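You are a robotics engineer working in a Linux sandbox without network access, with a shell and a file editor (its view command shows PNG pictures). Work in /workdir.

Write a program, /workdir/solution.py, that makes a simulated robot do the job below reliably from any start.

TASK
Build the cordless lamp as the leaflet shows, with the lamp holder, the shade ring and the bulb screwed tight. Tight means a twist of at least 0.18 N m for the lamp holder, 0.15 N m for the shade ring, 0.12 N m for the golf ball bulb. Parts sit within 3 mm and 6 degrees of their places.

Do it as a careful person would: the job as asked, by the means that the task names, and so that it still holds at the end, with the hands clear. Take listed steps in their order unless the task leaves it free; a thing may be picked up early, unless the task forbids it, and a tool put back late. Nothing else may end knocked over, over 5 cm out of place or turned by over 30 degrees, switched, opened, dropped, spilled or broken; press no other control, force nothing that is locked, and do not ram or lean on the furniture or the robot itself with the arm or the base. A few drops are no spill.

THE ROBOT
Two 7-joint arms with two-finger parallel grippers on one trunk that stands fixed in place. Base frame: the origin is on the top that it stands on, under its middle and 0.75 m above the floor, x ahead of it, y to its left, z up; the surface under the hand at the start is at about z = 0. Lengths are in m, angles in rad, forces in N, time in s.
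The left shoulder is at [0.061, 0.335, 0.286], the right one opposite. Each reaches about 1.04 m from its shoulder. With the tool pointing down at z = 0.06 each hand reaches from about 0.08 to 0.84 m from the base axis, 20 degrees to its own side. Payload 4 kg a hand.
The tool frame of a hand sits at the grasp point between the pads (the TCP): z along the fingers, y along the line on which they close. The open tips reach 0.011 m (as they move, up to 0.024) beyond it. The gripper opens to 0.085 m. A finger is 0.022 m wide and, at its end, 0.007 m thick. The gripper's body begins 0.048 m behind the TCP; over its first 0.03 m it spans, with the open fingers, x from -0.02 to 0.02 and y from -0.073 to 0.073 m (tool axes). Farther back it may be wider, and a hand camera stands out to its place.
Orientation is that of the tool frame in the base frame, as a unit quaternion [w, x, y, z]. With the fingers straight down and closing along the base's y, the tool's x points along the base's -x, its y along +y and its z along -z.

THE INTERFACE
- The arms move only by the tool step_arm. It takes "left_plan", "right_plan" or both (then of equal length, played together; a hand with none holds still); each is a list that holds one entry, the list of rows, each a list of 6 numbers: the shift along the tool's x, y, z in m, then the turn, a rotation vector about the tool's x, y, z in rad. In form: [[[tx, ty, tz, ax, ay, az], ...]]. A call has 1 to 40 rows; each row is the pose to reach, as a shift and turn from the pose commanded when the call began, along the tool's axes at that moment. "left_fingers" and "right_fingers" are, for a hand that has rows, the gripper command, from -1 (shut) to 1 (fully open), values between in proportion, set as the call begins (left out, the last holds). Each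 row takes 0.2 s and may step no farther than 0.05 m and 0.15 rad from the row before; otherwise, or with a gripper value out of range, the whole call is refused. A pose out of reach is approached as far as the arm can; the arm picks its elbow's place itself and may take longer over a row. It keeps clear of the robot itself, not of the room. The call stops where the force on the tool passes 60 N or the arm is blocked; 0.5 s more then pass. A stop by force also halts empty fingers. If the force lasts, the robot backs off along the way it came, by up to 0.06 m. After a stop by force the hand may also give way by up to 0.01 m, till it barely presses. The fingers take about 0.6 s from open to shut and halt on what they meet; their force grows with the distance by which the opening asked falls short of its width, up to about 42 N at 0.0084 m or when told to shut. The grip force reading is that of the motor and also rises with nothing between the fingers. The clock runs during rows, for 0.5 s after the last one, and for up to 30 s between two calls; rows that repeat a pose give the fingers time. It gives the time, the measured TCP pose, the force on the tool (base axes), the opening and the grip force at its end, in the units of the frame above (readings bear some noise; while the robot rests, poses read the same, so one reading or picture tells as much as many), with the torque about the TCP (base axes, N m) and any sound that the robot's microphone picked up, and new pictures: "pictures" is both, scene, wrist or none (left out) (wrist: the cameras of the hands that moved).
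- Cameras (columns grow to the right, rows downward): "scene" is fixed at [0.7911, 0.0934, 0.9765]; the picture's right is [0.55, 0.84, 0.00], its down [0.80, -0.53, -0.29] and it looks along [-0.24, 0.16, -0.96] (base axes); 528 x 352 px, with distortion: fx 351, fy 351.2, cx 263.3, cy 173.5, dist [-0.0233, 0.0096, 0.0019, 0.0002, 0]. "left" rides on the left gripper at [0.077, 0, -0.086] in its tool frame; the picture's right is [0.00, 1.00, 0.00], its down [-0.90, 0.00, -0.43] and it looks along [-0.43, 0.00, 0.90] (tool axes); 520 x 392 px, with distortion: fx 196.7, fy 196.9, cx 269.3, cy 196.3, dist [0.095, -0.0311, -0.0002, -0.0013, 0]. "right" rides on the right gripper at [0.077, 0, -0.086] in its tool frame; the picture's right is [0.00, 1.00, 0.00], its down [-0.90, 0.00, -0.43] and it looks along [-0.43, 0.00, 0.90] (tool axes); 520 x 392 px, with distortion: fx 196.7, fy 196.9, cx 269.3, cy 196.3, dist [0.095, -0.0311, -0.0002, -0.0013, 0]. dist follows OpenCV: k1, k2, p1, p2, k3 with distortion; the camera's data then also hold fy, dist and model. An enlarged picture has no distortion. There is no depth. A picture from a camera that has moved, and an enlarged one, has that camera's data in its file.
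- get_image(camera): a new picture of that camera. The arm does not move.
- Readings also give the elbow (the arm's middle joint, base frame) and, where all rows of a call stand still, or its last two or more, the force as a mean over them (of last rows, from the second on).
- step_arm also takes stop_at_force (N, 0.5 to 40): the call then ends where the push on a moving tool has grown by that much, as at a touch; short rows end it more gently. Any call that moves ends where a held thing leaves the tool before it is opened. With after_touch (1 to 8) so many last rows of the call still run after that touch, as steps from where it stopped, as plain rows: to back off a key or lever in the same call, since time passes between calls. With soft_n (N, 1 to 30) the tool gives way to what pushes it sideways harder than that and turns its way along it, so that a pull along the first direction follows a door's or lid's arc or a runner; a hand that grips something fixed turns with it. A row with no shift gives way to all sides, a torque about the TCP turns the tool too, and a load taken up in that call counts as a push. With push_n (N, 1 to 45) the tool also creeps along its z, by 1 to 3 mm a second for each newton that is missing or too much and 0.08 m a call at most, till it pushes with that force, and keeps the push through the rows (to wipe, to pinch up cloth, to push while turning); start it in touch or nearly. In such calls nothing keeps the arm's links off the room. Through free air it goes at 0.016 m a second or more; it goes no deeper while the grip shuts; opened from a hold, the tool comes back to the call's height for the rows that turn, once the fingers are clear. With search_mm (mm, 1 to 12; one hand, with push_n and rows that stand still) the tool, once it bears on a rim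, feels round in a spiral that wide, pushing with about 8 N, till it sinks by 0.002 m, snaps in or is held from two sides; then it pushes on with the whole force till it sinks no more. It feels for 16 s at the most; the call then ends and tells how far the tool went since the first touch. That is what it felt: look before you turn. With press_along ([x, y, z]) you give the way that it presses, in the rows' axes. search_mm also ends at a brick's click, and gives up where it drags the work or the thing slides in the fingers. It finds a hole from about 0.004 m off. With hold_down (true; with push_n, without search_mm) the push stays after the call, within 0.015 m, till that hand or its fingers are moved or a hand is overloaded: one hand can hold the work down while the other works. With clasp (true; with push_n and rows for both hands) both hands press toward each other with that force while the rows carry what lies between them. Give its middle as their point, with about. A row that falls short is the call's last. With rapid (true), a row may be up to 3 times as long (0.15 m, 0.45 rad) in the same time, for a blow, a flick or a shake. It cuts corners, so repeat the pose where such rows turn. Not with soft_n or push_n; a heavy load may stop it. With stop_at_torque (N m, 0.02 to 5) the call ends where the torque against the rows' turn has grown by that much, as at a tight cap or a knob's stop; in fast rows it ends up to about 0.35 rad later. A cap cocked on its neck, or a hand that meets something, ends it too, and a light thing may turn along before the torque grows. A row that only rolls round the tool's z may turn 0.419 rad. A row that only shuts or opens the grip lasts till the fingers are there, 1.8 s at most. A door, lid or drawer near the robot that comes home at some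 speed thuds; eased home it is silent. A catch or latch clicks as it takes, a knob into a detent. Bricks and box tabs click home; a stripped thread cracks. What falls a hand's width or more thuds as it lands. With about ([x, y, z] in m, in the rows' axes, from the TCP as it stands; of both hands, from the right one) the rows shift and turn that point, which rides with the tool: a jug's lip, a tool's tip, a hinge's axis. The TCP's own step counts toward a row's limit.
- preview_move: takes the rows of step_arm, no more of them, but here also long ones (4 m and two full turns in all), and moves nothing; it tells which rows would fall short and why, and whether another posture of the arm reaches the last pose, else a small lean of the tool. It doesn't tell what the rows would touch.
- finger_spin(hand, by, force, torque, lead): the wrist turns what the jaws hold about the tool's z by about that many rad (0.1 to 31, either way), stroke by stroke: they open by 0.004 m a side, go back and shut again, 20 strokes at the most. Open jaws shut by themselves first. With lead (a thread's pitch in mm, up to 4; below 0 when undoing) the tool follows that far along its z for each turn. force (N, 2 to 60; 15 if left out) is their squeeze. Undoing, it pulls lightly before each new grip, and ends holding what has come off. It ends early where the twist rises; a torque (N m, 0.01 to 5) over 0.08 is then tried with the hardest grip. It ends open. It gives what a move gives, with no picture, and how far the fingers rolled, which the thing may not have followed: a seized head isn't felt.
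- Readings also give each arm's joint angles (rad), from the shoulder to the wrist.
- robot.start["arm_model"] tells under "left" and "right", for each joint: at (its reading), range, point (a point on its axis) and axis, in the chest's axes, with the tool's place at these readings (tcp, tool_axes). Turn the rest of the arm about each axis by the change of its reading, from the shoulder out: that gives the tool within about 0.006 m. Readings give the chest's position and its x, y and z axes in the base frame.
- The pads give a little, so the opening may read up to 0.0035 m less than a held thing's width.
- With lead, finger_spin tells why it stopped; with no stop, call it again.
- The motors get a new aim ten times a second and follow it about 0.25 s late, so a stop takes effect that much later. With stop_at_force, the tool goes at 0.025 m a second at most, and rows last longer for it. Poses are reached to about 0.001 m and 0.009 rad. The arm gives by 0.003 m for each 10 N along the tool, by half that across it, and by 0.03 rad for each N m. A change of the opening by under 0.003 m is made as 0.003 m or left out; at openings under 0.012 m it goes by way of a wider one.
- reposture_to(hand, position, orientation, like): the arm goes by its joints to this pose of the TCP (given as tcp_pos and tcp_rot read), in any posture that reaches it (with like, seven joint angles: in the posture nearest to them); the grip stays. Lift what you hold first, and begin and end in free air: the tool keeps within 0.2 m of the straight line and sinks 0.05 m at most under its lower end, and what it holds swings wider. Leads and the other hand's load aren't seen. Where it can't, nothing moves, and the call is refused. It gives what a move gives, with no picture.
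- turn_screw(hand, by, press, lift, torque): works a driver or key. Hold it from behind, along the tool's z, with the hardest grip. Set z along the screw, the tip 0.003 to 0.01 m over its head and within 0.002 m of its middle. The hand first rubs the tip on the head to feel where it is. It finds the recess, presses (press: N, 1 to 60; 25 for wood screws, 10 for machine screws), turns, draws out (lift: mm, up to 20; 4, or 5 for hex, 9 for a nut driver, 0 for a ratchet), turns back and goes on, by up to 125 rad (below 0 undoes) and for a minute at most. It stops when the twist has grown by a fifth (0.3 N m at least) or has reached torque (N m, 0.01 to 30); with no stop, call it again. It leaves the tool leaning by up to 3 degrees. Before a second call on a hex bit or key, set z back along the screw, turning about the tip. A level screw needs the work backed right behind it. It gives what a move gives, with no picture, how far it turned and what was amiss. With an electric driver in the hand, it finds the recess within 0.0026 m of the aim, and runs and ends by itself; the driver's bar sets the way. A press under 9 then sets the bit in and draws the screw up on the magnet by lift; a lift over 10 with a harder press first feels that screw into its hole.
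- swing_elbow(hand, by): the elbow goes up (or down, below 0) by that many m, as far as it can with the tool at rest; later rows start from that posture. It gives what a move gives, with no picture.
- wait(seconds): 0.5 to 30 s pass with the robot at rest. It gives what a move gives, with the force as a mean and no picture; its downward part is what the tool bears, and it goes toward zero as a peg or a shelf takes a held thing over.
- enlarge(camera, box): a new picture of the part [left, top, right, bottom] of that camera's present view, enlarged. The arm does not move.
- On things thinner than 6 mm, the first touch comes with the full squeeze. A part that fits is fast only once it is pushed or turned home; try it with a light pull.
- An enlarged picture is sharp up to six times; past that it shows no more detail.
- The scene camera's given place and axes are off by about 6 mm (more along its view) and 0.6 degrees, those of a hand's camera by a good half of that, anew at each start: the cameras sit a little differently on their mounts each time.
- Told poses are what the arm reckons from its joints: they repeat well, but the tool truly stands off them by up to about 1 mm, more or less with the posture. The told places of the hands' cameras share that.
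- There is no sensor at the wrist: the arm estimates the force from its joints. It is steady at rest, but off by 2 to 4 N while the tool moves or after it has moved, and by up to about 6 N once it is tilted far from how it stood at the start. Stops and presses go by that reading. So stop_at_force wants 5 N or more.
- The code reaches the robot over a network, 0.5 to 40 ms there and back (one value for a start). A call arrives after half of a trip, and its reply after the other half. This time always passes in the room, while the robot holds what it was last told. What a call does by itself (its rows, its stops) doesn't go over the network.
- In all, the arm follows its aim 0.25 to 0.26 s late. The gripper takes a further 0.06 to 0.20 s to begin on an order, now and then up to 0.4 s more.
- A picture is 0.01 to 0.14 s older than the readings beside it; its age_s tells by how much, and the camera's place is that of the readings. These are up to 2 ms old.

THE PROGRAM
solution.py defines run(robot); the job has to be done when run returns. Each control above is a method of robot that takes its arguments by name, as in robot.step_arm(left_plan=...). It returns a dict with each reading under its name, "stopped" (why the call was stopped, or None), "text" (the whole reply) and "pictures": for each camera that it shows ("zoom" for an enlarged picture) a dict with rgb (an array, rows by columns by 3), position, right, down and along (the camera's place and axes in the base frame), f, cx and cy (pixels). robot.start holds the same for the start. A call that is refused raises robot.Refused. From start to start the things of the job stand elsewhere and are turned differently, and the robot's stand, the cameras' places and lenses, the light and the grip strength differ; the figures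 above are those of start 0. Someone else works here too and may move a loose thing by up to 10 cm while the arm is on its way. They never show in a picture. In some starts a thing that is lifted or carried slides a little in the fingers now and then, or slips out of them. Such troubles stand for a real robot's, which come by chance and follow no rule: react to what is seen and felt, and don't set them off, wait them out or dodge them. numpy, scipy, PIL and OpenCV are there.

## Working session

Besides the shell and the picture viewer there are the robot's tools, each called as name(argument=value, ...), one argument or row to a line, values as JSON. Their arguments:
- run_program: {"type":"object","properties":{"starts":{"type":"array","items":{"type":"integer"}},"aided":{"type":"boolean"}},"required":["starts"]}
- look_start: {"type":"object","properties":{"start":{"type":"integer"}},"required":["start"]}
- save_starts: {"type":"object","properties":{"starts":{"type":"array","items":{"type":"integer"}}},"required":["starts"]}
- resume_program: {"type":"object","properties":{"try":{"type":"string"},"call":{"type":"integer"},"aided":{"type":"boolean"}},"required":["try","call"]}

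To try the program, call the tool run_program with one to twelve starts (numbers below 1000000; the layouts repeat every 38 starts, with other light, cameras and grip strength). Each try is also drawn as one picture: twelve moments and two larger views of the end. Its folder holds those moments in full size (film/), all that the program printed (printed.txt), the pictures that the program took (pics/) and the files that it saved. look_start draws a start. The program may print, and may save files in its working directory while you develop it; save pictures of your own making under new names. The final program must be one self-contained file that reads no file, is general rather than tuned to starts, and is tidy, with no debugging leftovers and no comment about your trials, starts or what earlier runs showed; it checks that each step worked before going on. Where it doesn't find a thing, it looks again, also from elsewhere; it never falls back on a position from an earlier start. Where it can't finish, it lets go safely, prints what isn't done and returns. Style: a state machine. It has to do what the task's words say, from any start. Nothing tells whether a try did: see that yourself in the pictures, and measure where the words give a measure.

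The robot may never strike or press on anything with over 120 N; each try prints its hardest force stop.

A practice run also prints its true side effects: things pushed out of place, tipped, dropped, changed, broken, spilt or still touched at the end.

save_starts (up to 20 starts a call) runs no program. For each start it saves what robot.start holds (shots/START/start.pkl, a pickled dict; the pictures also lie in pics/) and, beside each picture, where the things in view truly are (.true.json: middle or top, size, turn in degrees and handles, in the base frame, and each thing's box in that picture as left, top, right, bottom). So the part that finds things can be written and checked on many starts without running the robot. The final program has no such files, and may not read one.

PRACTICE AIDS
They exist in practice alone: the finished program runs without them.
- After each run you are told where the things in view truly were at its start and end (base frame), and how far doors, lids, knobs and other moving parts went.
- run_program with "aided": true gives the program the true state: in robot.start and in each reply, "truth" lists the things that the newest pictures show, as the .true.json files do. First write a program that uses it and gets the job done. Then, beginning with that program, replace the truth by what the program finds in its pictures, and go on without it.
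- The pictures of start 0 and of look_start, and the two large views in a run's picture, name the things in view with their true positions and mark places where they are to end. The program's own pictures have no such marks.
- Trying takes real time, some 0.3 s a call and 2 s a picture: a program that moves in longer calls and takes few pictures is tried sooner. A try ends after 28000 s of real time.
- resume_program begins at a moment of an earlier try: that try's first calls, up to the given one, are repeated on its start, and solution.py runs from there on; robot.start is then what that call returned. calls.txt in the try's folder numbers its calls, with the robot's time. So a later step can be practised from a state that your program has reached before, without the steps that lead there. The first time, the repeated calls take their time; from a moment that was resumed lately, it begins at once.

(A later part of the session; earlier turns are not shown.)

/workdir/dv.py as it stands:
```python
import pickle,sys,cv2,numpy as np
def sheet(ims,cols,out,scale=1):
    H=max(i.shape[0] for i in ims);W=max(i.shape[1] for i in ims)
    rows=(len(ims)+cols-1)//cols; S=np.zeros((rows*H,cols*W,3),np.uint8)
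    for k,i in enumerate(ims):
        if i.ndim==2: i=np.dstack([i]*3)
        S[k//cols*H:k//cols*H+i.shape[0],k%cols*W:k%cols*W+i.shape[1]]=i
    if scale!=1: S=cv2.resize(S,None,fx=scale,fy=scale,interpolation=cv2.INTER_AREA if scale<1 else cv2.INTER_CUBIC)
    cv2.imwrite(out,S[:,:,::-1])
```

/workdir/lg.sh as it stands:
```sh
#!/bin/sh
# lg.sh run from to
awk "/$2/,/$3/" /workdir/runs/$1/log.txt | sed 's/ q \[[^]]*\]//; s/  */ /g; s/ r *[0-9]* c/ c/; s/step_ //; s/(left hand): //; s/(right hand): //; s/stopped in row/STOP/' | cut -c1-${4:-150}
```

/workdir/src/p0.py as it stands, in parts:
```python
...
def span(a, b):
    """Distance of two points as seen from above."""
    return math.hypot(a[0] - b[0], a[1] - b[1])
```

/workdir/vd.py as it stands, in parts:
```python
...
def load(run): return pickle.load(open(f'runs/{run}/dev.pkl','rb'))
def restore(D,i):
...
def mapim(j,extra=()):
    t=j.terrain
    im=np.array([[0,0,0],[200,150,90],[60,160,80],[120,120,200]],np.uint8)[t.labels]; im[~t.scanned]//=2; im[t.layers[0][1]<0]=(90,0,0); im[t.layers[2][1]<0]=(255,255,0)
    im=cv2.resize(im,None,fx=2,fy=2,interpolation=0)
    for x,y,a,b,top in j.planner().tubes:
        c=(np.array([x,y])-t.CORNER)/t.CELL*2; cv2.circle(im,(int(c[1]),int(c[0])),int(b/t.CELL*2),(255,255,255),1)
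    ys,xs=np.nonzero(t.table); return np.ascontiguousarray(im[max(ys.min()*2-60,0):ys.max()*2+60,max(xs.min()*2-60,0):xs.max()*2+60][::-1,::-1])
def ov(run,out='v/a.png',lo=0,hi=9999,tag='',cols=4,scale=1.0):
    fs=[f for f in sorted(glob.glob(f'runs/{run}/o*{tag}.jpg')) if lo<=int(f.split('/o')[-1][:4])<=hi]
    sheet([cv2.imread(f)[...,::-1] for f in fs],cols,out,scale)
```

```bash
cd /workdir && ./lg.sh 021_start21 'STATE screw lamp holder' 'STATE check' 250 >/dev/null; awk '/STATE screw lamp holder/,/STATE check/' runs/021_start21/log.txt | sed 's/  */ /g; s/ r *[0-9]* c/ c/; s/step_ //' | cut -c1-170 | head -90; grep -B6 -m1 'STATE screw' runs/021_start4/log.txt | sed 's/  */ /g' | cut -c1-200
```

```text
[ 522.4 c265] STATE screw lamp holder 7
[ 526.3 c266] 17 {} p [ 514.5 -321.8 312.9] F [-0.2 -0.1 0.4] Mz -0.01 w 43.6 0.1 q [ 0.5 0.4 0.8 1.4 -0.3 1.4 -2.6] 
[ 527.2 c267] 2 {'fingers': 0.106} p [ 514.5 -321.8 312.8] F [-0.1 -0.1 0.4] Mz -0.03 w 47.5 0.1 q [ 0.5 0.4 0.8 1.4 -0.3 1.4 -2.6] 
[ 527.2 c268] fit lamp holder 0.67 moved [-0.1 -1.8 -0.1] at [ 514. -323.9 249.9] err [-0. 1.1 -0.1] tilt 0.0/0
[ 528.0 c269] 1 {} p [ 513.7 -324.2 312.6] F [0. 0.8 0.1] Mz 0.01 w 47.5 0.0 q [ 0.5 0.4 0.8 1.4 -0.3 1.4 -2.6] 
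[ 531.1 c270] 13 {'t_force': 7} p [ 514.1 -324.7 261.9] F [-0.2 -0.6 1.8] Mz 0.02 w 47.2 0.2 q [ 0.5 0.4 0.8 1.5 -0.3 1.3 -2.6] 
[ 532.8 c271] 4 {'fingers': -0.412} p [ 514.1 -323.9 262. ] F [-1.1 1.7 1.8] Mz 0.1 w 34.4 19.5 q [ 0.5 0.4 0.8 1.5 -0.3 1.3 -2.6] 
[ 534.9 c272] 8 {} p [ 513.9 -323.5 261.7] F [-1.8 2. -1.1] Mz -0.13 w 34.4 19.5 q [ 0.7 1.2 2.1 1.6 -1.2 2. -3.1] right hand out of reach, approached as far as the arm c
[ 536.4 c273] 3 {'fingers': 0.012} p [ 513.9 -324.8 261.7] F [-0.8 0.4 -0.7] Mz -0.12 w 43.6 0.0 q [ 0.7 1.2 2.1 1.6 -1.2 2. -3.1] 
[ 536.4 c273] TWIST -0.01 at 3.20 [3.2 0.001 0. ]
[ 539.2 c274] 8 {} p [ 513.8 -324.7 262.1] F [-0.1 -0.4 -0.4] Mz -0.05 w 43.6 0.0 q [-0.1 0.4 -0.2 1.5 0.1 1.2 -1. ] 
[ 540.7 c275] 4 {'fingers': -0.412} p [ 514.7 -324.4 262.2] F [ 2.5 -0.2 0.2] Mz -0.02 w 34.7 19.2 q [-0.1 0.4 -0.2 1.5 0.1 1.2 -1. ] 
[ 543.6 c276] 8 {} p [ 513.5 -323.3 261.4] F [-2.4 1.4 0.8] Mz -0.01 w 34.7 19.5 q [ 0.7 1.2 2.1 1.6 -1.2 2. -3.1] 
[ 545.1 c277] 3 {'fingers': 0.012} p [ 513.8 -324.5 261.3] F [-1. -0.5 0.4] Mz -0.07 w 43.6 0.0 q [ 0.7 1.2 2.1 1.6 -1.2 2. -3.1] 
[ 545.1 c277] TWIST 0.06 at 6.40 [3.2 0.001 0. ]
[ 547.9 c278] 8 {} p [ 513.5 -325. 261.5] F [ 0.7 -0.9 0.2] Mz -0.05 w 43.6 0.0 q [-0.1 0.4 -0.2 1.5 0.1 1.2 -1. ] 
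[ 549.6 c279] 4 {'fingers': -0.412} p [ 513.9 -323.8 261. ] F [ 2.8 -0.2 -0.2] Mz 0.03 w 34.7 19.3 q [-0.1 0.4 -0.2 1.5 0.1 1.2 -1. ] 
[ 552.5 c280] 8 {} p [ 514. -323.9 260.3] F [-0.7 -0.7 -0.8] Mz -0.13 w 34.7 19.0 q [ 0.7 1.2 2.1 1.6 -1.2 2. -3.1] 
[ 553.8 c281] 3 {'fingers': 0.012} p [ 514. -324. 260.4] F [-0.1 0.2 -0.9] Mz -0.16 w 43.6 0.1 q [ 0.7 1.2 2.1 1.6 -1.2 2. -3.1] 
[ 553.8 c281] TWIST 0.03 at 9.60 [3.2 0.001 0. ]
[ 556.6 c282] 8 {} p [ 513.8 -325.2 260.8] F [ 1.4 0.4 -1.3] Mz -0.15 w 43.6 0.1 q [-0.1 0.4 -0.2 1.5 0.1 1.2 -1. ] 
[ 558.1 c283] 4 {'fingers': -0.412} p [ 514.2 -324.2 260.7] F [ 2.9 0.1 -0.6] Mz -0.1 w 34.7 21.3 q [-0.1 0.4 -0.2 1.5 0.1 1.2 -1. ] 
[ 560.9 c284] 8 {} p [ 513.7 -323.5 259.7] F [-1.3 2.1 -0.3] Mz -0.05 w 34.7 21.4 q [ 0.7 1.2 2.1 1.6 -1.2 2. -3.1] 
[ 562.2 c285] 3 {'fingers': 0.012} p [ 513.8 -324.7 259.8] F [ 0.2 0.9 -1. ] Mz -0.07 w 43.6 0.0 q [ 0.7 1.2 2.1 1.6 -1.2 2. -3.1] 
[ 562.2 c285] TWIST 0.02 at 12.80 [3.2 0.001 0. ]
[ 565.0 c286] 8 {} p [ 513.9 -324.6 259.9] F [ 0.2 -0.1 1. ] Mz -0.02 w 43.6 0.1 q [-0.1 0.4 -0.2 1.5 0.1 1.2 -1. ] 
[ 566.6 c287] 4 {'fingers': -0.412} p [ 514.3 -324.4 259.9] F [2.6 0.5 0.5] Mz 0.03 w 34.7 21.1 q [-0.1 0.4 -0.2 1.5 0.1 1.2 -1. ] 
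[ 569.4 c288] 8 {} p [ 513.3 -323.6 259.4] F [-0.9 0.4 0.2] Mz -0.1 w 34.7 21.2 q [ 0.7 1.2 2.1 1.6 -1.2 2. -3.1] 
[ 570.7 c289] 3 {'fingers': 0.012} p [ 513.5 -324.7 258.3] F [ 0.5 -0.6 -0.3] Mz 0.0 w 43.6 0.1 q [ 0.7 1.2 2.1 1.6 -1.2 2. -3.1] 
[ 570.7 c289] TWIST -0.10 at 16.00 [3.2 0.001 0. ]
[ 573.5 c290] 8 {} p [ 514.1 -325. 258.9] F [1.2 0. 0.6] Mz -0.09 w 43.6 0.0 q [-0.1 0.4 -0.2 1.5 0.1 1.2 -1. ] 
[ 575.2 c291] 4 {'fingers': -0.412} p [ 514. -324.1 258.7] F [ 2.1 -0.6 0.6] Mz -0.06 w 34.7 20.7 q [-0.1 0.4 -0.2 1.5 0.1 1.2 -1. ] 
[ 578.0 c292] 8 {} p [ 513.8 -323.8 258.1] F [-0.6 -0.1 1.2] Mz -0.08 w 34.7 20.9 q [ 0.7 1.2 2.1 1.6 -1.2 2. -3.1] 
[ 579.3 c293] 3 {'fingers': 0.012} p [ 513.7 -324.8 258.3] F [ 1.1 -0.4 0.5] Mz -0.02 w 43.6 0.0 q [ 0.7 1.2 2.1 1.6 -1.2 2. -3.1] 
[ 579.3 c293] TWIST -0.06 at 19.20 [3.2 0.001 0. ]
[ 582.2 c294] 8 {} p [ 514.2 -324.8 258.4] F [ 0.5 -0.3 -0.2] Mz 0.0 w 43.6 0.0 q [-0.1 0.4 -0.2 1.5 0.1 1.2 -1. ] 
[ 583.7 c295] 4 {'fingers': -0.412} p [ 514.4 -324.5 258.1] F [ 3. -0.9 -0.2] Mz 0.01 w 34.4 21.1 q [-0.1 0.4 -0.2 1.5 0.1 1.2 -1. ] 
[ 586.5 c296] 8 {} p [ 514.1 -321.4 257.4] F [-3.2 0.4 -1.6] Mz 0.0 w 34.4 20.9 q [ 0.7 1.2 2.1 1.6 -1.2 2. -3.1] 
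[ 587.8 c297] 3 {'fingers': 0.012} p [ 514.2 -324. 257. ] F [-0.9 0.7 -0.6] Mz -0.02 w 43.2 0.0 q [ 0.7 1.2 2.1 1.6 -1.2 2. -3.1] 
[ 587.8 c297] TWIST 0.02 at 22.40 [3.2 0.001 0. ]
[ 590.5 c298] 8 {} p [ 514.2 -324.3 257.4] F [ 0.1 -0.7 -0.8] Mz -0.14 w 43.2 0.1 q [-0.1 0.4 -0.2 1.5 0.1 1.2 -1. ] 
[ 592.2 c299] 4 {'fingers': -0.412} p [ 514.9 -323.9 257.4] F [ 2.3 0.5 -1.1] Mz -0.18 w 34.4 18.9 q [-0.1 0.4 -0.2 1.5 0.1 1.2 -1. ] 
[ 594.7 c300] 7 {} p [ 513.5 -321.5 257.1] F [-4.1 -0.8 0.2] Mz -0.01 w 34.4 19.2 q [ 0.8 0.9 1.7 1.6 -0.9 1.7 -2.5] 
[ 596.6 c301] 3 {'fingers': 0.012} p [ 513.1 -321.5 257. ] F [-0.5 -1.6 -0.5] Mz -0.02 w 43.6 0.1 q [ 0.8 0.9 1.7 1.6 -0.9 1.7 -2.5] 
[ 596.6 c301] TWIST 0.01 at 24.88 [2.483 0.001 0. ]
[ 598.3 c302] 4 {'fingers': -0.412} p [ 513.1 -321.5 257.1] F [-0.2 -1.6 -0.2] Mz 0.0 w 34.4 19.2 q [ 0.8 0.9 1.7 1.6 -0.9 1.7 -2.5] 
[ 599.4 c303] 3 {} p [ 513.2 -322.2 257.1] F [-1.1 6.1 2.6] Mz -0.06 w 34.4 19.5 q [ 0.8 1. 1.8 1.6 -0.9 1.7 -2.8] 
[ 601.6 c304] 3 {'fingers': 0.012} p [ 513.2 -321.2 256.9] F [-1.1 0.8 -0.4] Mz -0.05 w 43.6 0.0 q [ 0.8 1. 1.8 1.6 -0.9 1.7 -2.8] 
[ 601.6 c304] TWIST -0.01 at 25.13 [0.25 0. 0. ]
[ 603.3 c305] 4 {'fingers': -0.412} p [ 513.2 -321.2 257. ] F [-1.3 0.8 -0.3] Mz -0.08 w 34.4 24.0 q [ 0.8 1. 1.8 1.6 -0.9 1.7 -2.8] 
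[ 604.4 c306] 3 {} p [ 513.5 -321.7 257. ] F [-2. 4.2 2.7] Mz -0.01 w 34.4 23.1 q [ 0.8 1. 1.8 1.6 -1. 1.8 -3. ] 
[ 606.6 c307] 3 {'fingers': 0.012} p [ 513.4 -321.1 256.9] F [-1.5 -1.1 -0.2] Mz -0.07 w 43.2 0.0 q [ 0.8 1. 1.8 1.6 -1. 1.8 -3. ] 
[ 606.6 c307] TWIST 0.06 at 25.38 [0.25 0. 0. ]
[ 608.3 c308] 4 {'fingers': -0.412} p [ 513.4 -321.1 257. ] F [-1.5 -1.2 -0.1] Mz -0.06 w 34.4 19.0 q [ 0.8 1. 1.8 1.6 -1. 1.8 -3. ] 
[ 609.6 c309] 3 {} p [ 513. -322.5 257.3] F [2.8 4.6 1.9] Mz -0.15 w 34.4 18.6 q [ 0.7 1.2 2.1 1.6 -1.2 2.1 -3.1] 
[ 611.9 c310] 3 {'fingers': 0.012} p [ 513.8 -321.2 256.6] F [ 1.2 0.2 -0.1] Mz -0.12 w 43.6 0.1 q [ 0.7 1.2 2.1 1.6 -1.2 2.1 -3.1] 
[ 611.9 c310] TWIST -0.03 at 25.63 [0.25 0. 0. ]
[ 614.8 c311] 9 {} p [ 513.4 -326. 256.6] F [-0.4 -1.1 -0.8] Mz 0.0 w 43.6 0.2 q [-0.3 0.4 -0.4 1.5 0.2 1.2 -1. ] 
[ 616.5 c312] 4 {'fingers': -0.412} p [ 514.8 -323.8 257. ] F [ 3. 0.9 -0.1] Mz -0.01 w 34.4 23.6 q [-0.3 0.4 -0.4 1.5 0.2 1.2 -1. ] 
[ 617.6 c313] 3 {} p [ 514.1 -324. 256.9] F [3.6 2.3 0.9] Mz -0.08 w 34.4 23.8 q [-0.2 0.4 -0.3 1.5 0.1 1.2 -1.3] 
[ 619.1 c314] 3 {'fingers': 0.012} p [ 513.3 -325.2 256.1] F [-0.1 0.5 0.1] Mz 0.0 w 43.2 0.1 q [-0.2 0.4 -0.3 1.5 0.1 1.2 -1.3] 
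[ 619.1 c314] TWIST -0.08 at 25.88 [0.25 0. 0. ]
[ 620.8 c315] 4 {'fingers': -0.412} p [ 514.7 -324.2 256.6] F [ 3. 1.4 -0.2] Mz -0.04 w 34.4 19.1 q [-0.2 0.4 -0.3 1.5 0.1 1.2 -1.3] 
[ 621.9 c316] 3 {} p [ 514.4 -324.3 256.5] F [2.6 1.2 0.3] Mz -0.12 w 34.4 19.4 q [-0.2 0.4 -0.3 1.5 0.1 1.2 -1.5] 
[ 623.4 c317] 3 {'fingers': 0.012} p [ 512.8 -325.1 256.1] F [0.9 0.1 0.1] Mz -0.14 w 43.2 0.1 q [-0.2 0.4 -0.3 1.5 0.1 1.2 -1.5] 
[ 623.4 c317] TWIST 0.02 at 26.13 [0.25 0. 0. ]
[ 625.1 c318] 4 {'fingers': -0.412} p [ 514.2 -324.8 256.6] F [3.8 0.5 0. ] Mz -0.1 w 34.4 19.2 q [-0.2 0.4 -0.3 1.5 0.1 1.2 -1.5] 
[ 626.2 c319] 3 {} p [ 513.7 -324.8 256.5] F [2.7 0.2 0.8] Mz 0.01 w 34.4 18.9 q [-0.1 0.4 -0.2 1.5 0.1 1.2 -1.7] 
[ 627.5 c320] 3 {'fingers': 0.012} p [ 512.7 -324.8 256.5] F [-0.5 -0.4 0.6] Mz -0.04 w 43.6 0.0 q [-0.1 0.4 -0.2 1.5 0.1 1.2 -1.7] 
[ 627.5 c320] TWIST 0.05 at 26.38 [0.25 0. 0. ]
[ 629.2 c321] 4 {'fingers': -0.412} p [ 513.6 -324.9 256.6] F [1.5 0. 1.8] Mz -0.03 w 34.4 23.7 q [-0.1 0.4 -0.2 1.5 0.1 1.2 -1.7] 
[ 630.4 c322] 3 {} p [ 512.3 -323.7 256.4] F [-0.1 3.4 2.4] Mz -0.06 w 34.4 23.5 q [ 0.4 0.4 0.5 1.6 -0.2 1.2 -2.4] 
[ 631.7 c323] 3 {'fingers': 0.012} p [ 512.8 -325.6 256.2] F [ 1.5 -0.2 0.2] Mz -0.12 w 43.2 0.2 q [ 0.4 0.4 0.5 1.6 -0.2 1.2 -2.4] 
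[ 631.7 c323] TWIST 0.06 at 27.38 [1. 0. 0.]
[ 633.4 c324] 4 {'fingers': -0.412} p [ 512.1 -323.5 256.1] F [-1.2 1.6 1.3] Mz -0.09 w 34.4 19.7 q [ 0.4 0.4 0.5 1.6 -0.2 1.2 -2.4] 
[ 634.7 c325] 3 {} p [ 512.8 -325.2 256.2] F [-2.1 -0.6 -0.3] Mz 0.04 w 34.4 19.1 q [ 0.8 0.6 1.3 1.6 -0.6 1.4 -3. ] 
[ 636.0 c326] 3 {'fingers': 0.012} p [ 513. -325.3 256.4] F [ 0.6 -0.7 -0.5] Mz -0.08 w 43.6 0.1 q [ 0.8 0.6 1.3 1.6 -0.6 1.4 -3. ] 
[ 636.0 c326] TWIST 0.12 at 28.38 [1. 0. 0.]
[ 638.0 c327] 4 {'fingers': -0.412} p [ 513. -325.3 256.4] F [ 0.5 -0.4 -0.5] Mz -0.06 w 34.4 23.6 q [ 0.8 0.6 1.3 1.6 -0.6 1.4 -3. ] 
[ 639.1 c328] 3 {} p [ 512.5 -324.2 256.1] F [-4.2 1.8 2.3] Mz 0.02 w 34.7 23.9 q [ 0.8 0.9 1.7 1.6 -0.9 1.6 -3.1] 
[ 640.8 c329] 3 {'fingers': 0.012} p [ 512.4 -324.2 256.1] F [-0.9 0.5 -0.1] Mz -0.09 w 43.6 0.0 q [ 0.8 0.9 1.7 1.6 -0.9 1.6 -3.1] 
[ 641.5 c330] 1 {} p [ 512.5 -325.4 255.8] F [-1. 0.5 -0.7] Mz -0.08 w 43.6 0.1 q [ 0.8 0.9 1.7 1.6 -0.9 1.6 -3.1] 
[ 641.5 c330] TWIST 0.11 at 28.63 [0.25 0. 0.001]
[ 643.2 c331] 4 {'fingers': -0.412} p [ 512.9 -324.9 256. ] F [ 0.7 1.8 -0.4] Mz -0.11 w 34.7 19.4 q [ 0.8 0.9 1.7 1.6 -0.9 1.6 -3.1] 
[ 644.3 c332] 3 {} p [ 511.9 -326.1 255.9] F [0. 1. 5.5] Mz 0.35 w 34.7 19.2 q [ 0.7 1.2 2.1 1.6 -1.2 2. -3. ] 
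[ 646.0 c333] 3 {'fingers': 0.012} p [ 511.8 -326.2 255.9] F [ 0.1 -0.5 -0.2] Mz -0.03 w 43.6 0.1 q [ 0.7 1.2 2.1 1.6 -1.2 2. -3. ] 
[ 646.9 c334] 1 {} p [ 510.9 -326.2 255.3] F [-0.6 -0.4 0.1] Mz -0.02 w 43.6 0.1 q [ 0.7 1.2 2.1 1.6 -1.2 2. -3.1] 
[ 646.9 c334] TWIST 0.38 at 28.88 [0.25 0. 0.002]
[ 648.1 c335] 3 {'fingers': 0.012} p [ 511. -326.3 255.5] F [-0.7 -0.4 0. ] Mz -0.05 w 43.6 0.1 q [ 0.7 1.2 2.1 1.6 -1.2 2. -3.1] 
[ 648.8 c336] 4 {} p [ 511. -326.3 255.4] F [-0.7 -0.2 0.1] Mz -0.02 w 43.6 0.0 q [ 0.7 1.2 2.1 1.6 -1.2 2. -3.1] right hand out of reach, approached as far as the arm ca
[ 543.3 r 1058 c275] STATE lower lamp holder 7
[ 544.1 r 1059 c276] step_ 1 {} p [ 489.6 -405.4 275.6] F [ 0.2 -0.5 0.3] Mz 0.08 w 34.5 27.7 q [ 0.1 0.3 0.5 1.6 -0.2 1.3 -1.2] 
[ 545.8 r 1062 c277] step_ 6 {'t_force': 7} p [ 489.6 -405.3 267.1] F [ 0. -1.1 0.6] Mz -0.02 w 34.5 28.1 q [ 0.1 0.4 0.5 1.6 -0.2 1.2 -1.2] 
[ 547.3 r 1066 c278] step_ 5 {'t_force': 7} p [ 490. -404.2 262.4] F [1.8 0.6 1.5] Mz -0.12 w 34.5 27.6 q [ 0.1 0.4 0.5 1.6 -0.2 1.2 -1.2] 
[ 548.6 r 1068 c279] step_ 3 {'fingers': 0.012} p [ 489.9 -404.8 262.4] F [ 0.4 -0.6 0.9] Mz -0.21 w 43.2 0.0 q [ 0.1 0.4 0.5 1.6 -0.2 1.2 -1.2] 
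[ 550.0 r 1070 c280] step_ 4 {} p [ 489.8 -404.6 302.1] F [ 1. -0.1 -0.4] Mz -0.21 w 43.2 0.0 q [ 0.1 0.3 0.5 1.5 -0.2 1.3 -1.2] 
[ 550.0 r 1070 c280] STATE screw lamp holder 7
```

```bash
cd /workdir && cat > t16.py <<'E'
from vd import *
D=load('021_start3'); i=[k for k,s in enumerate(D['snap']) if s['state']=='grasp' and s['done']==6][0]
j=restore(D,i)
print([(t.kind.name,np.round(t.middle*1000),round(t.kind.radius*1000)) for t in j.loose if span(t.middle,j.target.middle)<0.12])
ims=[cv2.imread(f)[...,::-1] for f in ['runs/021_start3/o0210_scan.jpg','runs/021_start3/o0218_scan.jpg']]
m=mapim(j); m=cv2.resize(m,(520,int(520*m.shape[0]/m.shape[1])))
sheet(ims+[m],3,'v/a.png',1.0)
E
python3 t16.py
```

```text
[('neck sleeve', array([683., -73.,  12.]), 10), ('peg', array([702.,  -8.,  12.]), 6), ('peg', array([612., -51.,  12.]), 6)]
```

View /workdir/v/a.png

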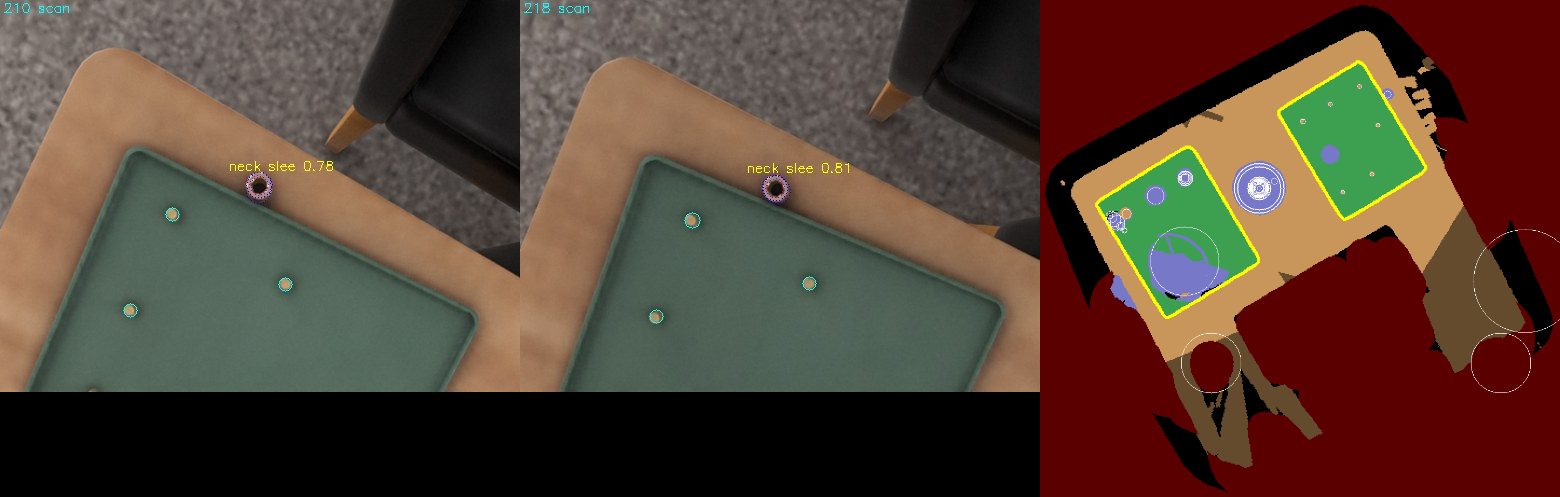

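```bash
cd /workdir && for s in 0 9; do echo == $s; ./lg.sh 021_start$s 'STATE find bulb' 'STATE lower bulb' 150 | grep -E "STATE|saw|fit|grasp|held|FAILED" | grep -v "grasp none" | head -48; done
```

```text
== 0
[ 794.6 c415] STATE find bulb 10
[ 799.8 c418] saw bulb 0.74 at [313.2 495. 21.1] err [ 0.2 1. -1.9] tilt 92.3/90
[ 799.8 c419] STATE grasp bulb 10
[ 799.8 c419] grasp merit 2.06 head 37 tilt -2 open 51 p [320.6 496. 36.1]
[ 807.0 c422] fit bulb 0.74 moved [-0.3 -0.1 0. ] at [312.9 494.9 23. ] err [-0.1 0.9 -0. ] tilt 88.1/90
[ 814.9 c428] fit bulb 0.7 moved [-0.5 -0.1 -0.5] at [312.9 495. 57.4] err [-0.1 1. 0.4] tilt 89.0/90
[ 814.9 c428] held True (array([-31.3, -0.5, 13.8]), array([1. , 0.004, 0.015]))
[ 814.9 c428] STATE set_down bulb 10
[ 814.9 c428] grasp merit -1.82 head -102 tilt -38 open 51 p [434.1 430.6 37.9]
[ 833.1 c432] STATE find bulb 10
[ 840.2 c435] saw bulb 0.71 at [426.9 450. 21.3] err [-0.1 0. -1.7] tilt 90.5/90
[ 840.2 c436] STATE grasp bulb 10
[ 840.2 c436] grasp merit 2.48 head -95 tilt -0 open 51 p [429.9 443.7 35.9]
[ 849.1 c439] fit bulb 0.64 moved [ 0.4 0. -0. ] at [427.3 450.2 22.6] err [ 0.3 0.2 -0.4] tilt 85.4/90
[ 856.7 c445] fit bulb 0.71 moved [ 0.4 0.1 -0. ] at [427.3 449.9 57.4] err [0.3 0.9 0.4] tilt 88.2/90
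[ 856.7 c445] held True (array([-31. , 1.2, 13.2]), array([ 0.998, -0.051, 0.037]))
[ 856.7 c445] STATE set_down bulb 10
[ 856.7 c445] grasp merit -1.82 head -102 tilt -38 open 51 p [434.1 430.6 37.9]
[ 871.0 c449] STATE find bulb 10
[ 877.2 c452] saw bulb 0.81 at [429.2 450.3 21.1] err [-0.8 0.3 -0.9] tilt 95.6/90
[ 877.2 c453] STATE grasp bulb 10
[ 877.2 c453] grasp merit 2.16 head -88 tilt -6 open 51 p [429.5 442.7 36.7]
[ 885.9 c456] fit bulb 0.73 moved [ 0.6 0.1 -0.1] at [429.8 450.1 23.4] err [-0.2 0.1 1.4] tilt 88.4/90
[ 893.6 c462] fit bulb 0.72 moved [ 0.6 0.3 -0.5] at [430.3 450.4 57.8] err [ 0.3 0.4 -0.2] tilt 88.9/90
[ 893.6 c462] held True (array([-31.2, -0.4, 14.3]), array([1. , 0.003, 0.003]))
[ 893.6 c462] STATE set_down bulb 10
[ 893.6 c462] grasp merit -1.82 head -102 tilt -38 open 51 p [434.1 430.6 37.9]
[ 908.1 c466] STATE find bulb 10
[ 914.8 c469] saw bulb 0.77 at [430.2 450.1 21.1] err [ 0.2 0.1 -1.9] tilt 85.8/90
[ 914.8 c470] STATE grasp bulb 10
[ 914.8 c470] grasp merit 0.15 head -105 tilt -34 open 51 p [432.9 433.6 36.9]
[ 924.4 c473] fit bulb 0.96 moved [0.4 0.2 1.1] at [430.7 450.4 23.6] err [0.7 0.4 0.6] tilt 88.7/90
[ 932.0 c479] fit bulb 0.82 moved [-0.5 0.1 -3. ] at [429.1 451. 55.6] err [-1.9 1. -2.4] tilt 74.0/90
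[ 932.0 c479] held True (array([-15.8, 3.6, 45.6]), array([ 0.534, -0.117, -0.838]))
[ 932.0 c479] STATE align bulb 10
[ 939.8 c481] fit holder's top 0.98 moved [-0.7 -0.9 -0. ] at [379.7 161.8 271. ] err [-0.3 -0.2 27. ] tilt 0.0/0
[ 942.0 c483] fit bulb 0.81 moved [-3.3 -0.8 -0. ] at [376.2 160.8 313. ] err [0.2 0.8 0. ] tilt 23.6/20
[ 942.0 c483] held True (array([-25.8, -0.1, 37.3]), array([ 0.821, -0.009, -0.57 ]))
[ 943.4 c485] fit bulb 0.82 moved [-0.1 -0.1 0.3] at [379.4 162.2 306.2] err [ 0.4 0.2 -0.8] tilt 0.2/4
[ 943.4 c485] held True (array([-25.5, -0. , 37. ]), array([ 0.819, -0.01 , -0.573]))
[ 944.4 c486] STATE lower bulb 10
== 9
[ 789.1 c436] STATE find bulb 10
[ 793.7 c439] saw bulb 0.81 at [420.1 600.4 21. ] err [-0.9 0.4 -2. ] tilt 94.8/90
[ 793.7 c440] STATE grasp bulb 10
[ 793.7 c440] grasp merit 1.81 head -153 tilt -5 open 51 p [415.4 594. 36.2]
[ 805.8 c444] fit bulb 0.74 moved [-0. -0.1 -0. ] at [420.1 600.3 23.4] err [-0.9 0.3 0.4] tilt 89.1/90
[ 813.9 c450] fit bulb 0.69 moved [0.1 0.7 0.1] at [421. 600.1 58.6] err [-0. 0.1 0.6] tilt 91.0/92
[ 813.9 c450] held True (array([-31.6, 0.4, 13. ]), array([ 0.999, -0.001, 0.038]))
[ 813.9 c450] STATE set_down bulb 10
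[ 813.9 c450] grasp merit 1.09 head -90 tilt 40 open 51 p [470. 584.9 33.1]
[ 835.6 c456] STATE find bulb 10
[ 840.6 c459] saw bulb 0.69 at [469.7 572.4 21. ] err [-0.3 2.4 -2. ] tilt 92.5/95
[ 840.6 c460] STATE grasp bulb 10
[ 840.6 c460] grasp merit 2.57 head 88 tilt -2 open 51 p [469.8 579.2 36.6]
[ 846.9 c463] fit bulb 0.72 moved [ 0.1 -1. 0.1] at [469.7 571.6 23.1] err [-0.3 1.6 0.1] tilt 93.0/95
[ 854.8 c469] fit bulb 0.7 moved [-0.1 0.4 0. ] at [469.9 572. 58.4] err [-0.1 1. 0.4] tilt 93.7/95
[ 854.8 c469] held True (array([-30.5, 0.3, 13.7]), array([ 1. , -0.003, 0.013]))
[ 854.8 c469] STATE set_down bulb 10
[ 854.8 c469] grasp merit 1.09 head -90 tilt 40 open 51 p [470. 584.9 33.1]
[ 865.6 c473] STATE find bulb 10
[ 871.2 c476] saw bulb 0.8 at [470.1 572.6 21.3] err [ 0.1 2.6 -1.7] tilt 87.8/95
[ 871.2 c477] STATE grasp bulb 10
[ 871.2 c477] grasp merit 1.12 head -92 tilt 38 open 51 p [470.6 586.9 33.7]
[ 880.1 c480] fit bulb 0.68 moved [-0.5 -0.9 0.1] at [469.6 571.5 22.6] err [-0.4 1.5 -0.4] tilt 87.9/95
[ 888.0 c486] fit bulb 0.66 moved [-0.8 0.9 -0.6] at [469.3 572.3 57. ] err [-0.7 2.3 -1. ] tilt 98.7/94
[ 888.0 c486] held True (array([25.6, 0.4, 30.1]), array([-0.873, -0.003, -0.488]))
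[ 888.0 c486] STATE align bulb 10
[ 888.0 c486] STATE set_down bulb 10
[ 888.0 c486] grasp merit 1.09 head -90 tilt 40 open 51 p [470. 584.9 33.1]
[ 898.1 c490] STATE find bulb 10
[ 905.7 c493] saw bulb 0.72 at [467.6 571.5 21.2] err [-0.4 2.5 -1.8] tilt 95.2/90
[ 905.7 c494] STATE grasp bulb 10
[ 905.7 c494] grasp merit 2.43 head 87 tilt -5 open 51 p [468.2 578.9 36.7]
[ 912.0 c497] fit bulb 0.73 moved [ 0.4 -0.8 -0.1] at [468.2 570.9 23.4] err [0.2 1.9 0.4] tilt 88.1/90
[ 919.9 c503] fit bulb 0.69 moved [ 0.1 -0.6 -0.7] at [468.2 570.7 58.3] err [0.2 0.7 0.3] tilt 88.8/90
[ 919.9 c503] held True (array([-30.9, 0.3, 13.9]), array([ 1. , -0.003, 0.01 ]))
[ 919.9 c503] STATE set_down bulb 10
[ 919.9 c503] grasp merit 1.10 head -90 tilt 40 open 51 p [470. 584.9 33.1]
[ 930.8 c507] STATE find bulb 10
[ 935.9 c510] saw bulb 0.68 at [470.6 570.2 21.3] err [ 0.6 2.2 -1.7] tilt 87.9/90
[ 935.9 c511] STATE grasp bulb 10
[ 935.9 c511] grasp merit 2.59 head 97 tilt 2 open 51 p [469.7 575.7 36.6]
[ 942.9 c514] fit bulb 0.57 moved [ 0.2 -0.9 0. ] at [470.6 569.3 22.5] err [ 0.6 1.3 -0.5] tilt 85.7/90
[ 950.8 c520] fit bulb 0.71 moved [ 0.7 0.8 -2.1] at [471.3 570.1 55.7] err [ 0.3 1.1 -2.3] tilt 66.8/90
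[ 950.8 c520] held True (array([-29. , 1.1, 24. ]), array([ 0.945, -0.027, -0.325]))
[ 950.8 c520] STATE set_down bulb 10
[ 950.8 c520] grasp merit 1.10 head -90 tilt 40 open 51 p [470. 584.9 33.1]
[ 962.2 c524] STATE find bulb 10
[ 967.5 c527] saw bulb 0.88 at [476.2 556.9 21.2] err [1.2 1.9 0.2] tilt 76.3/65
```

```bash
cd /workdir && for s in 7 10; do echo == $s; ./lg.sh 021_start$s 'STATE find bulb' 'NEVER' 150 | grep -E "STATE|saw|fit|grasp|held|FAILED|STOP|reach" | uniq -c -f3 | head -60; done
```

```text
== 7
      1 [ 939.6 c482] STATE find bulb 10
      1 [ 945.9 c485] saw bulb 0.83 at [ 683. -127.3 20.6] err [-1. -0.3 -2.4] tilt 90.0/90
      1 [ 945.9 c486] STATE grasp bulb 10
      1 [ 945.9 c486] grasp none
      1 [ 945.9 c486] grasp merit 2.03 head 134 tilt 0 open 51 p [ 674.2 -123.3 35.9]
      1 [ 956.2 c489] fit bulb 0.66 moved [ 0.4 -0.7 0.1] at [ 683.4 -128. 22.6] err [-0.6 -1. -0.4] tilt 89.6/90
      1 [ 964.6 c495] fit bulb 0.62 moved [-0.6 -0.4 -1. ] at [ 682.9 -128.6 56.8] err [-0.1 -0.6 -0.2] tilt 89.2/90
      1 [ 964.6 c495] held True (array([-33.9, 0.2, 14.9]), array([ 1. , -0.026, -0.015]))
      1 [ 964.6 c495] STATE set_down bulb 10
      6 [ 964.6 c495] grasp none
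      1 [ 964.6 c495] grasp merit 2.64 head 90 tilt 50 open 51 p [ 550. -166.6 31.4]
      1 [ 980.0 c498] swing 0 {'by': 0.3} p [ 552.7 -159. 56.1] F [-1.6 -0.8 1. ] Mz -0.06 w 34.8 20.4 right hand out of reach, approached as far as the arm c
      1 [ 986.5 c501] STATE find bulb 10
      1 [ 993.4 c504] saw bulb 0.74 at [ 550.2 -150.6 21. ] err [-0.8 -1.6 -1. ] tilt 86.7/90
      1 [ 993.4 c505] STATE grasp bulb 10
      1 [ 993.4 c505] grasp merit 2.82 head 93 tilt 47 open 51 p [ 550.8 -166.6 32.3]
      1 [1000.5 c508] fit bulb 0.54 moved [ 0.3 0.2 -0.1] at [ 550.3 -150.3 22.4] err [-0.7 -1.3 0.4] tilt 86.6/90
      1 [1008.9 c514] fit bulb 0.58 moved [-1.1 -0. -1.7] at [ 549.8 -151.2 56.1] err [-0.2 -1.2 -1.9] tilt 94.9/90
      1 [1008.9 c514] held True (array([20.3, -0.7, 35.6]), array([-0.746, 0.004, -0.666]))
      1 [1008.9 c514] STATE align bulb 10
      1 [1019.2 c517] fit holder's top 0.94 moved [0.2 0.1 0. ] at [ 382.7 -324.2 271. ] err [-0.3 0.8 27. ] tilt 0.0/0
      1 [1022.9 c519] fit bulb 0.51 moved [ 0.9 2.6 -0.8] at [ 383.3 -321.2 312.2] err [1.3 3.8 0.2] tilt 0.6/5
      1 [1022.9 c519] held True (array([19.3, -0.8, 38. ]), array([-0.752, 0. , -0.659]))
      1 [1024.2 c521] fit bulb 0.42 moved [ 0.1 0.3 -0. ] at [ 383.5 -323.7 305.9] err [ 1.5 4.3 -0.1] tilt 0.2/6
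      1 [1024.2 c521] held True (array([19.1, -0.7, 38.2]), array([-0.755, -0.004, -0.656]))
      1 [1025.3 c522] STATE lower bulb 10
      1 [1029.7 c525] 5 {'t_force': 7} p [ 378.2 -338.7 305.3] F [0.4 1.7 3.1] Mz -0.11 w 34.8 19.8 STOP 5 the force on the tool changed by as much as was ask
      1 [1032.6 c527] STATE screw bulb 10
      1 [1037.3 c530] fit bulb 0.3 moved [-4. -7.9 -0. ] at [ 378.7 -332. 289. ] err [ 37.7 -191. 272. ] tilt 0.0/90
      1 [1037.3 c530] STATE check bulb 10
      1 [1046.8 c533] swing 0 {'by': 0.3} p [ 285.3 -432. 381.7] F [-0.9 0.7 -0.6] Mz -0.33 w 46.8 0.0 right hand out of reach, approached as far as the arm c
      1 [1046.8 c534] fit bulb 0.26 moved [-9. -1.5 -0. ] at [ 373.7 -325.7 282. ] err [ 32.7 -184.7 265. ] tilt 0.0/90
      1 [1051.3 c536] fit bulb 0.23 moved [-0.3 6.9 0. ] at [ 382.4 -317.3 282. ] err [ 41.4 -176.3 265. ] tilt 0.0/90
      1 [1056.4 c538] fit bulb 0.48 moved [-7.9 -0.9 0. ] at [ 374.8 -325.1 282. ] err [ 33.8 -184.1 265. ] tilt 0.0/90
      1 [1056.4 c538] STATE find bulb 10
      1 [1056.4 c538] STATE survey bulb 10
      1 [1109.9 c562] swing 0 {'by': 0.3} p [ 20.3 -122.8 385.8] F [0.5 0.6 0.9] Mz 0.01 w 85.2 0.1 right hand out of reach, approached as far as the arm can:
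      1 [1127.8 c571] swing 0 {'by': 0.3} p [ 78.7 -435.8 383.7] F [-1. -0.8 1.1] Mz 0.04 w 85.2 0.2 right hand out of reach, approached as far as the arm can
      1 [1144.3 c581] saw bulb 0.73 at [ 340.3 -140.2 20.5] err [-0.7 0.8 3.5] tilt 93.9/90
      1 [1144.3 c582] STATE find bulb 10
      1 [1147.7 c585] saw bulb 0.75 at [ 340.5 -140. 20.3] err [-0.5 1. 3.3] tilt 96.8/90
      1 [1147.7 c586] STATE grasp bulb 10
      1 [1147.7 c586] grasp none
      1 [1147.7 c586] grasp merit 0.95 head -12 tilt -30 open 66 p [ 346.4 -139.8 28.8]
      1 [1156.8 c589] fit bulb 0.39 moved [-0.2 -0.3 -0. ] at [ 340.2 -140.4 18.7] err [-0.8 0.6 1.7] tilt 96.2/90
      1 [1156.8 c589] STATE find bulb 10
      1 [1163.2 c591] swing 0 {'by': 0.3} p [ 240.7 -188.9 383.7] F [-1. 0.8 1.4] Mz -0.03 w 66.4 0.2 right hand out of reach, approached as far as the arm ca
      1 [1164.1 c593] saw bulb 0.69 at [ 339.5 -140.4 20.4] err [-1.5 0.6 3.4] tilt 88.4/90
      1 [1164.1 c594] STATE grasp bulb 10
      1 [1164.1 c594] grasp none
      1 [1164.1 c594] grasp merit 1.21 head -8 tilt -45 open 66 p [ 348. -141.9 25.8]
      1 [1173.3 c597] fit bulb 0.58 moved [0.3 0. 0.1] at [ 340.1 -140.3 17.6] err [-0.9 0.7 0.6] tilt 86.7/90
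      1 [1181.7 c603] fit bulb 0.55 moved [-0.7 2. -0.3] at [ 339.2 -139.1 52.4] err [-1.8 -0.1 0.4] tilt 88.7/90
      1 [1181.7 c603] held True (array([-1.2, 24. , 12.3]), array([ 0.028, -0.999, 0.025]))
      1 [1181.7 c603] STATE set_down bulb 10
      1 [1181.7 c603] grasp merit -1.46 head 12 tilt -38 open 51 p [529.4 -74.1 37.9]
      1 [1181.7 c603] TRAVEL FAILED [508.7 -70.6 55.4]
      5 [1181.7 c603] grasp none
      1 [1181.7 c603] grasp merit -0.75 head 78 tilt 38 open 51 p [514.1 -89.4 37.9]
      1 [1181.7 c603] TRAVEL FAILED [512.8 -68.7 55.1]
== 10
      1 [ 816.5 c432] STATE find bulb 10
      1 [ 821.8 c435] saw bulb 0.87 at [ 890.3 -258.8 21.4] err [ 1.3 1.2 -0.6] tilt 97.3/90
      1 [ 821.8 c436] STATE grasp bulb 10
      1 [ 821.8 c436] grasp none
      1 [ 821.8 c436] grasp merit -0.83 head 23 tilt 22 open 43 p [ 887.5 -255.3 39. ]
      1 [ 830.1 c439] fit bulb 0.7 moved [-0. -0.2 0. ] at [ 889.5 -259.1 23.8] err [0.5 0.9 1.8] tilt 97.5/90
      1 [ 837.7 c445] fit bulb 0.61 moved [ 0. -1. -1.8] at [ 889.8 -259.9 57. ] err [0.8 1.1 0. ] tilt 94.5/90
      1 [ 837.7 c445] held True (array([-28.5, -0.1, 4.9]), array([0.889, 0.014, 0.458]))
      1 [ 837.7 c445] STATE set_down bulb 10
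     32 [ 837.7 c445] grasp none
      1 [ 837.7 c445] STATE give_up bulb 10
```

```bash
cd /workdir && python3 -c "
from vd import *
ov('021_start9',lo=436,hi=545,cols=5,scale=0.75)
import json
for n in range(38):
    try: T=json.load(open(glob.glob(f'shots/{n}/pics/*scene.true.json')[0]))
    except Exception as e: continue
    T=T if isinstance(T,list) else T.get('things',T)
    print(n,[(x.get('tilt'),x['centre'][2]) for x in T if x['name']=='golf ball bulb'],end='; ')
"; ./lg.sh 021_start7 'STATE lower bulb' 'STATE screw bulb' 200; ./lg.sh 021_start1 'STATE grasp large' 'STATE find large' 220 | head -22;  ./lg.sh 021_start12 'STATE grasp shade 8' 'STATE find shade 8' 220 | head -24
```

```text
0 [(90, 0.022)]; 1 [(95, 0.023)]; 2 [(91, 0.023)]; 3 [(90, 0.022)]; 4 [(0, 0.032)]; 5 [(0, 0.032)]; 6 [(91, 0.024)]; 7 [(90, 0.023)]; 9 [(90, 0.023)]; 10 [(90, 0.023)]; 11 [(90, 0.022)]; 12 [(90, 0.022)]; 13 [(93, 0.023)]; 14 [(90, 0.023)]; 15 [(87, 0.024)]; 16 [(96, 0.025)]; 17 [(90, 0.022)]; 18 [(90, 0.022)]; 19 [(0, 0.032)]; 20 [(0, 0.032)]; 21 [(95, 0.023)]; 22 [(65, 0.021)]; 23 [(90, 0.023)]; 24 [(90, 0.023)]; 25 [(90, 0.022)]; 26 [(90, 0.023)]; 27 [(90, 0.023)]; 28 [(95, 0.023)]; 29 [(90, 0.023)]; 30 [(90, 0.023)]; 31 [(90, 0.022)]; 32 [(90, 0.022)]; 33 [(90, 0.023)]; 34 [(0, 0.032)]; 35 [(90, 0.022)]; 36 [(95, 0.023)]; 37 [(90, 0.023)]; [1025.3 c522] STATE lower bulb 10
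[1026.0 c523] 1 {} p [ 377.4 -340. 316.8] F [0.8 0.4 0.8] Mz -0.07 w 34.8 19.6 
[1028.2 c524] 8 {'t_force': 7} p [ 378.4 -338.8 306.5] F [0.8 2.4 3.2] Mz -0.06 w 34.8 20.2 
[1029.7 c525] 5 {'t_force': 7} p [ 378.2 -338.7 305.3] F [0.4 1.7 3.1] Mz -0.11 w 34.8 19.8 STOP 5 the force on the tool changed by as much as was asked; the commanded pose now lies on the row's line,
[1031.2 c526] 3 {'fingers': 0.012} p [ 378.1 -340. 304.9] F [-0.9 0.9 2.5] Mz -0.32 w 43.6 0.0 
[1032.6 c527] 4 {} p [ 378. -339.2 345.2] F [-0.2 -0.7 0.1] Mz -0.21 w 43.6 0.0 
[1032.6 c527] STATE screw bulb 10
[ 158.7 c73] STATE grasp large ball 1
[ 158.7 c73] grasp merit 3.91 head -113 tilt 50 open 72 p [535.6 74.4 37.9]
[ 165.4 c74] 22 {} p [537.5 74.5 93.5] F [-0.1 -2.1 -2.8] Mz 0.12 w 85.1 0.1 
[ 166.6 c75] 2 {'fingers': 0.694} p [537.5 74.5 93.5] F [-0.1 -2.1 -2.7] Mz 0.11 w 72.0 0.0 
[ 166.6 c76] fit large ball 0.89 moved [ 0.7 0.2 -0.4] at [533.1 67. 30.6] err [-0.9 -1. -0.4] tilt 0.4/0
[ 167.4 c77] 1 {} p [536.5 74. 92.3] F [ 1.2 -0.9 -3.8] Mz 0.08 w 72.0 0.1 
[ 169.8 c78] 9 {'t_force': 7} p [536.3 73.8 47.9] F [ 0.8 0.1 -1.2] Mz 0.34 w 72.0 0.1 
[ 171.1 c79] 4 {'t_force': 7} p [536.2 73.7 37.5] F [-0.6 -0.9 -1.3] Mz 0.36 w 72.0 0.1 
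[ 172.8 c80] 4 {'fingers': 0.082} p [536.2 73.8 37.7] F [-0.5 -0.7 -0.7] Mz 0.36 w 55.7 23.0 
[ 174.6 c81] 6 {} p [536.4 74.1 73.2] F [ 0.3 -0.8 -2.6] Mz 0.06 w 46.0 0.7 STOP 6 the held thing left the tool; the commanded pose is now the measured one
[ 174.6 c81] held False (array([-20.5, 0.2, 27. ]), array([ 0.763, -0. , -0.646]))
[ 174.6 c81] STATE recover large ball 1
[ 176.0 c82] 3 {'fingers': 0.506} p [536.3 74.2 73.2] F [ 0.7 -0.8 -3.6] Mz 0.06 w 64.0 0.0 
[ 177.3 c83] 4 {} p [536.2 74.2 113.3] F [-0.2 0.1 -4. ] Mz 0.16 w 64.0 0.2 
[ 182.3 c84] 22 {} p [477.7 100.3 382.7] F [-2. -0.6 -1.8] Mz -0.08 w 64.0 0.1 
[ 183.4 c85] 1 {'fingers': 1.0} p [477.7 100.3 382.6] F [-2. -0.6 -1.8] Mz -0.08 w 85.1 0.1 
[ 183.4 c86] saw spacer 0.97 at [474.4 122.5 9. ] err [-1.6 -0.5 -2. ] tilt 0.0/0
[ 183.4 c86] saw small ball 0.96 at [512.2 163.8 19.5] err [-1.8 -0.2 -2.5] tilt 0.4/0
[ 183.4 c86] saw large ball 0.95 at [533.2 66.6 28.2] err [-0.8 -0.4 -2.8] tilt 0.2/0
[ 183.4 c86] saw medium ball 0.95 at [582.7 -7.2 23.9] err [-1.3 -1.2 -3.1] tilt 0.5/0
[ 183.4 c86] saw neck sleeve 0.9 at [696.2 180.9 15. ] err [-0.8 -0.1 -2. ] tilt 0.2/0
[ 183.4 c86] saw spacer 0.89 at [640.5 164.5 9. ] err [-1.5 -0.5 -2. ] tilt 0.1/0
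[ 707.3 c364] STATE grasp shade 8
[ 707.3 c364] grasp merit 4.45 head -96 tilt -0 open 30 p [ 607.3 -168.2 90.3]
[ 714.2 c365] 25 {} p [ 606.4 -169.3 144.4] F [-1.2 -0.8 1.1] Mz -0.09 w 84.8 0.0 
[ 715.7 c366] 2 {'fingers': -0.294} p [ 606.4 -169.4 144.4] F [-1. -0.8 1.3] Mz -0.05 w 29.6 0.1 
[ 715.7 c367] fit shade 0.77 moved [ 0.4 0.5 -0.1] at [ 529.4 -159.1 50.2] err [ 0.4 -0.1 0.2] tilt 0.1/0
[ 716.5 c368] 1 {} p [ 607.7 -167. 144.7] F [-1.7 -1.2 0.5] Mz -0.06 w 29.6 0.1 
[ 718.8 c369] 9 {'t_force': 7} p [ 607.9 -167.1 100.1] F [-0.9 0.1 0.7] Mz 0.02 w 29.6 0.1 
[ 720.1 c370] 4 {'t_force': 7} p [ 608.5 -167. 90.3] F [-0.2 0.4 1.3] Mz 0.02 w 29.6 0.0 
[ 721.8 c371] 4 {'fingers': -1.0} p [ 608.5 -167.1 90.2] F [-0.5 0.2 1.3] Mz 0.05 w 2.8 30.9 
[ 723.5 c372] 6 {} p [ 607.9 -166.7 125.4] F [-1.3 -0.8 -0.3] Mz -0.14 w 0.0 29.1 STOP 6 the held thing left the tool; the commanded pose is now the measured one
[ 723.5 c372] held False (array([ 0.5, 79.5, 85. ]), array([ 0.002, -0.001, -1. ]))
[ 723.5 c372] STATE recover shade 8
[ 725.0 c373] 3 {'fingers': -0.482} p [ 608. -166.7 125.3] F [-1.3 -0.8 -0.3] Mz -0.13 w 22.0 0.1 
[ 726.3 c374] 4 {} p [ 607.4 -166.6 165.6] F [-0.1 -1. -0.2] Mz -0.09 w 22.0 0.0 
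[ 731.9 c375] 25 {} p [ 470.3 -181.5 383.9] F [-0.9 -0.2 0.5] Mz -0.12 w 22.0 0.1 
[ 733.2 c376] 1 {'fingers': 1.0} p [ 470.4 -181.5 383.7] F [-0.9 -0.2 0.5] Mz -0.12 w 85.2 0.1 
[ 733.2 c377] saw shade 0.98 at [ 529.8 -156.6 48.7] err [-0.2 -0.6 -1.3] tilt 0.1/0
[ 733.2 c377] saw shade ring 0.74 at [ 628.3 -258.8 11.4] err [ 0.3 0.2 -1.6] tilt 0.6/0
[ 733.2 c378] STATE find shade 8
[ 738.5 c382] STATE grasp shade 8
[ 738.5 c382] grasp merit 4.46 head -120 tilt -0 open 30 p [ 598.4 -195.4 90.7]
[ 747.3 c383] 30 {} p [ 597.1 -196.4 145.8] F [ 0.6 -0.8 1. ] Mz -0.06 w 85.2 0.0 
[ 748.6 c384] 2 {'fingers': -0.294} p [ 597.1 -196.4 145.9] F [ 0.6 -0.8 1. ] Mz -0.08 w 30.0 0.1 
[ 748.6 c385] fit shade 0.76 moved [0.3 0. 0. ] at [ 530.2 -156.5 50.5] err [ 0.2 -0.5 0.5] tilt 0.1/0
```

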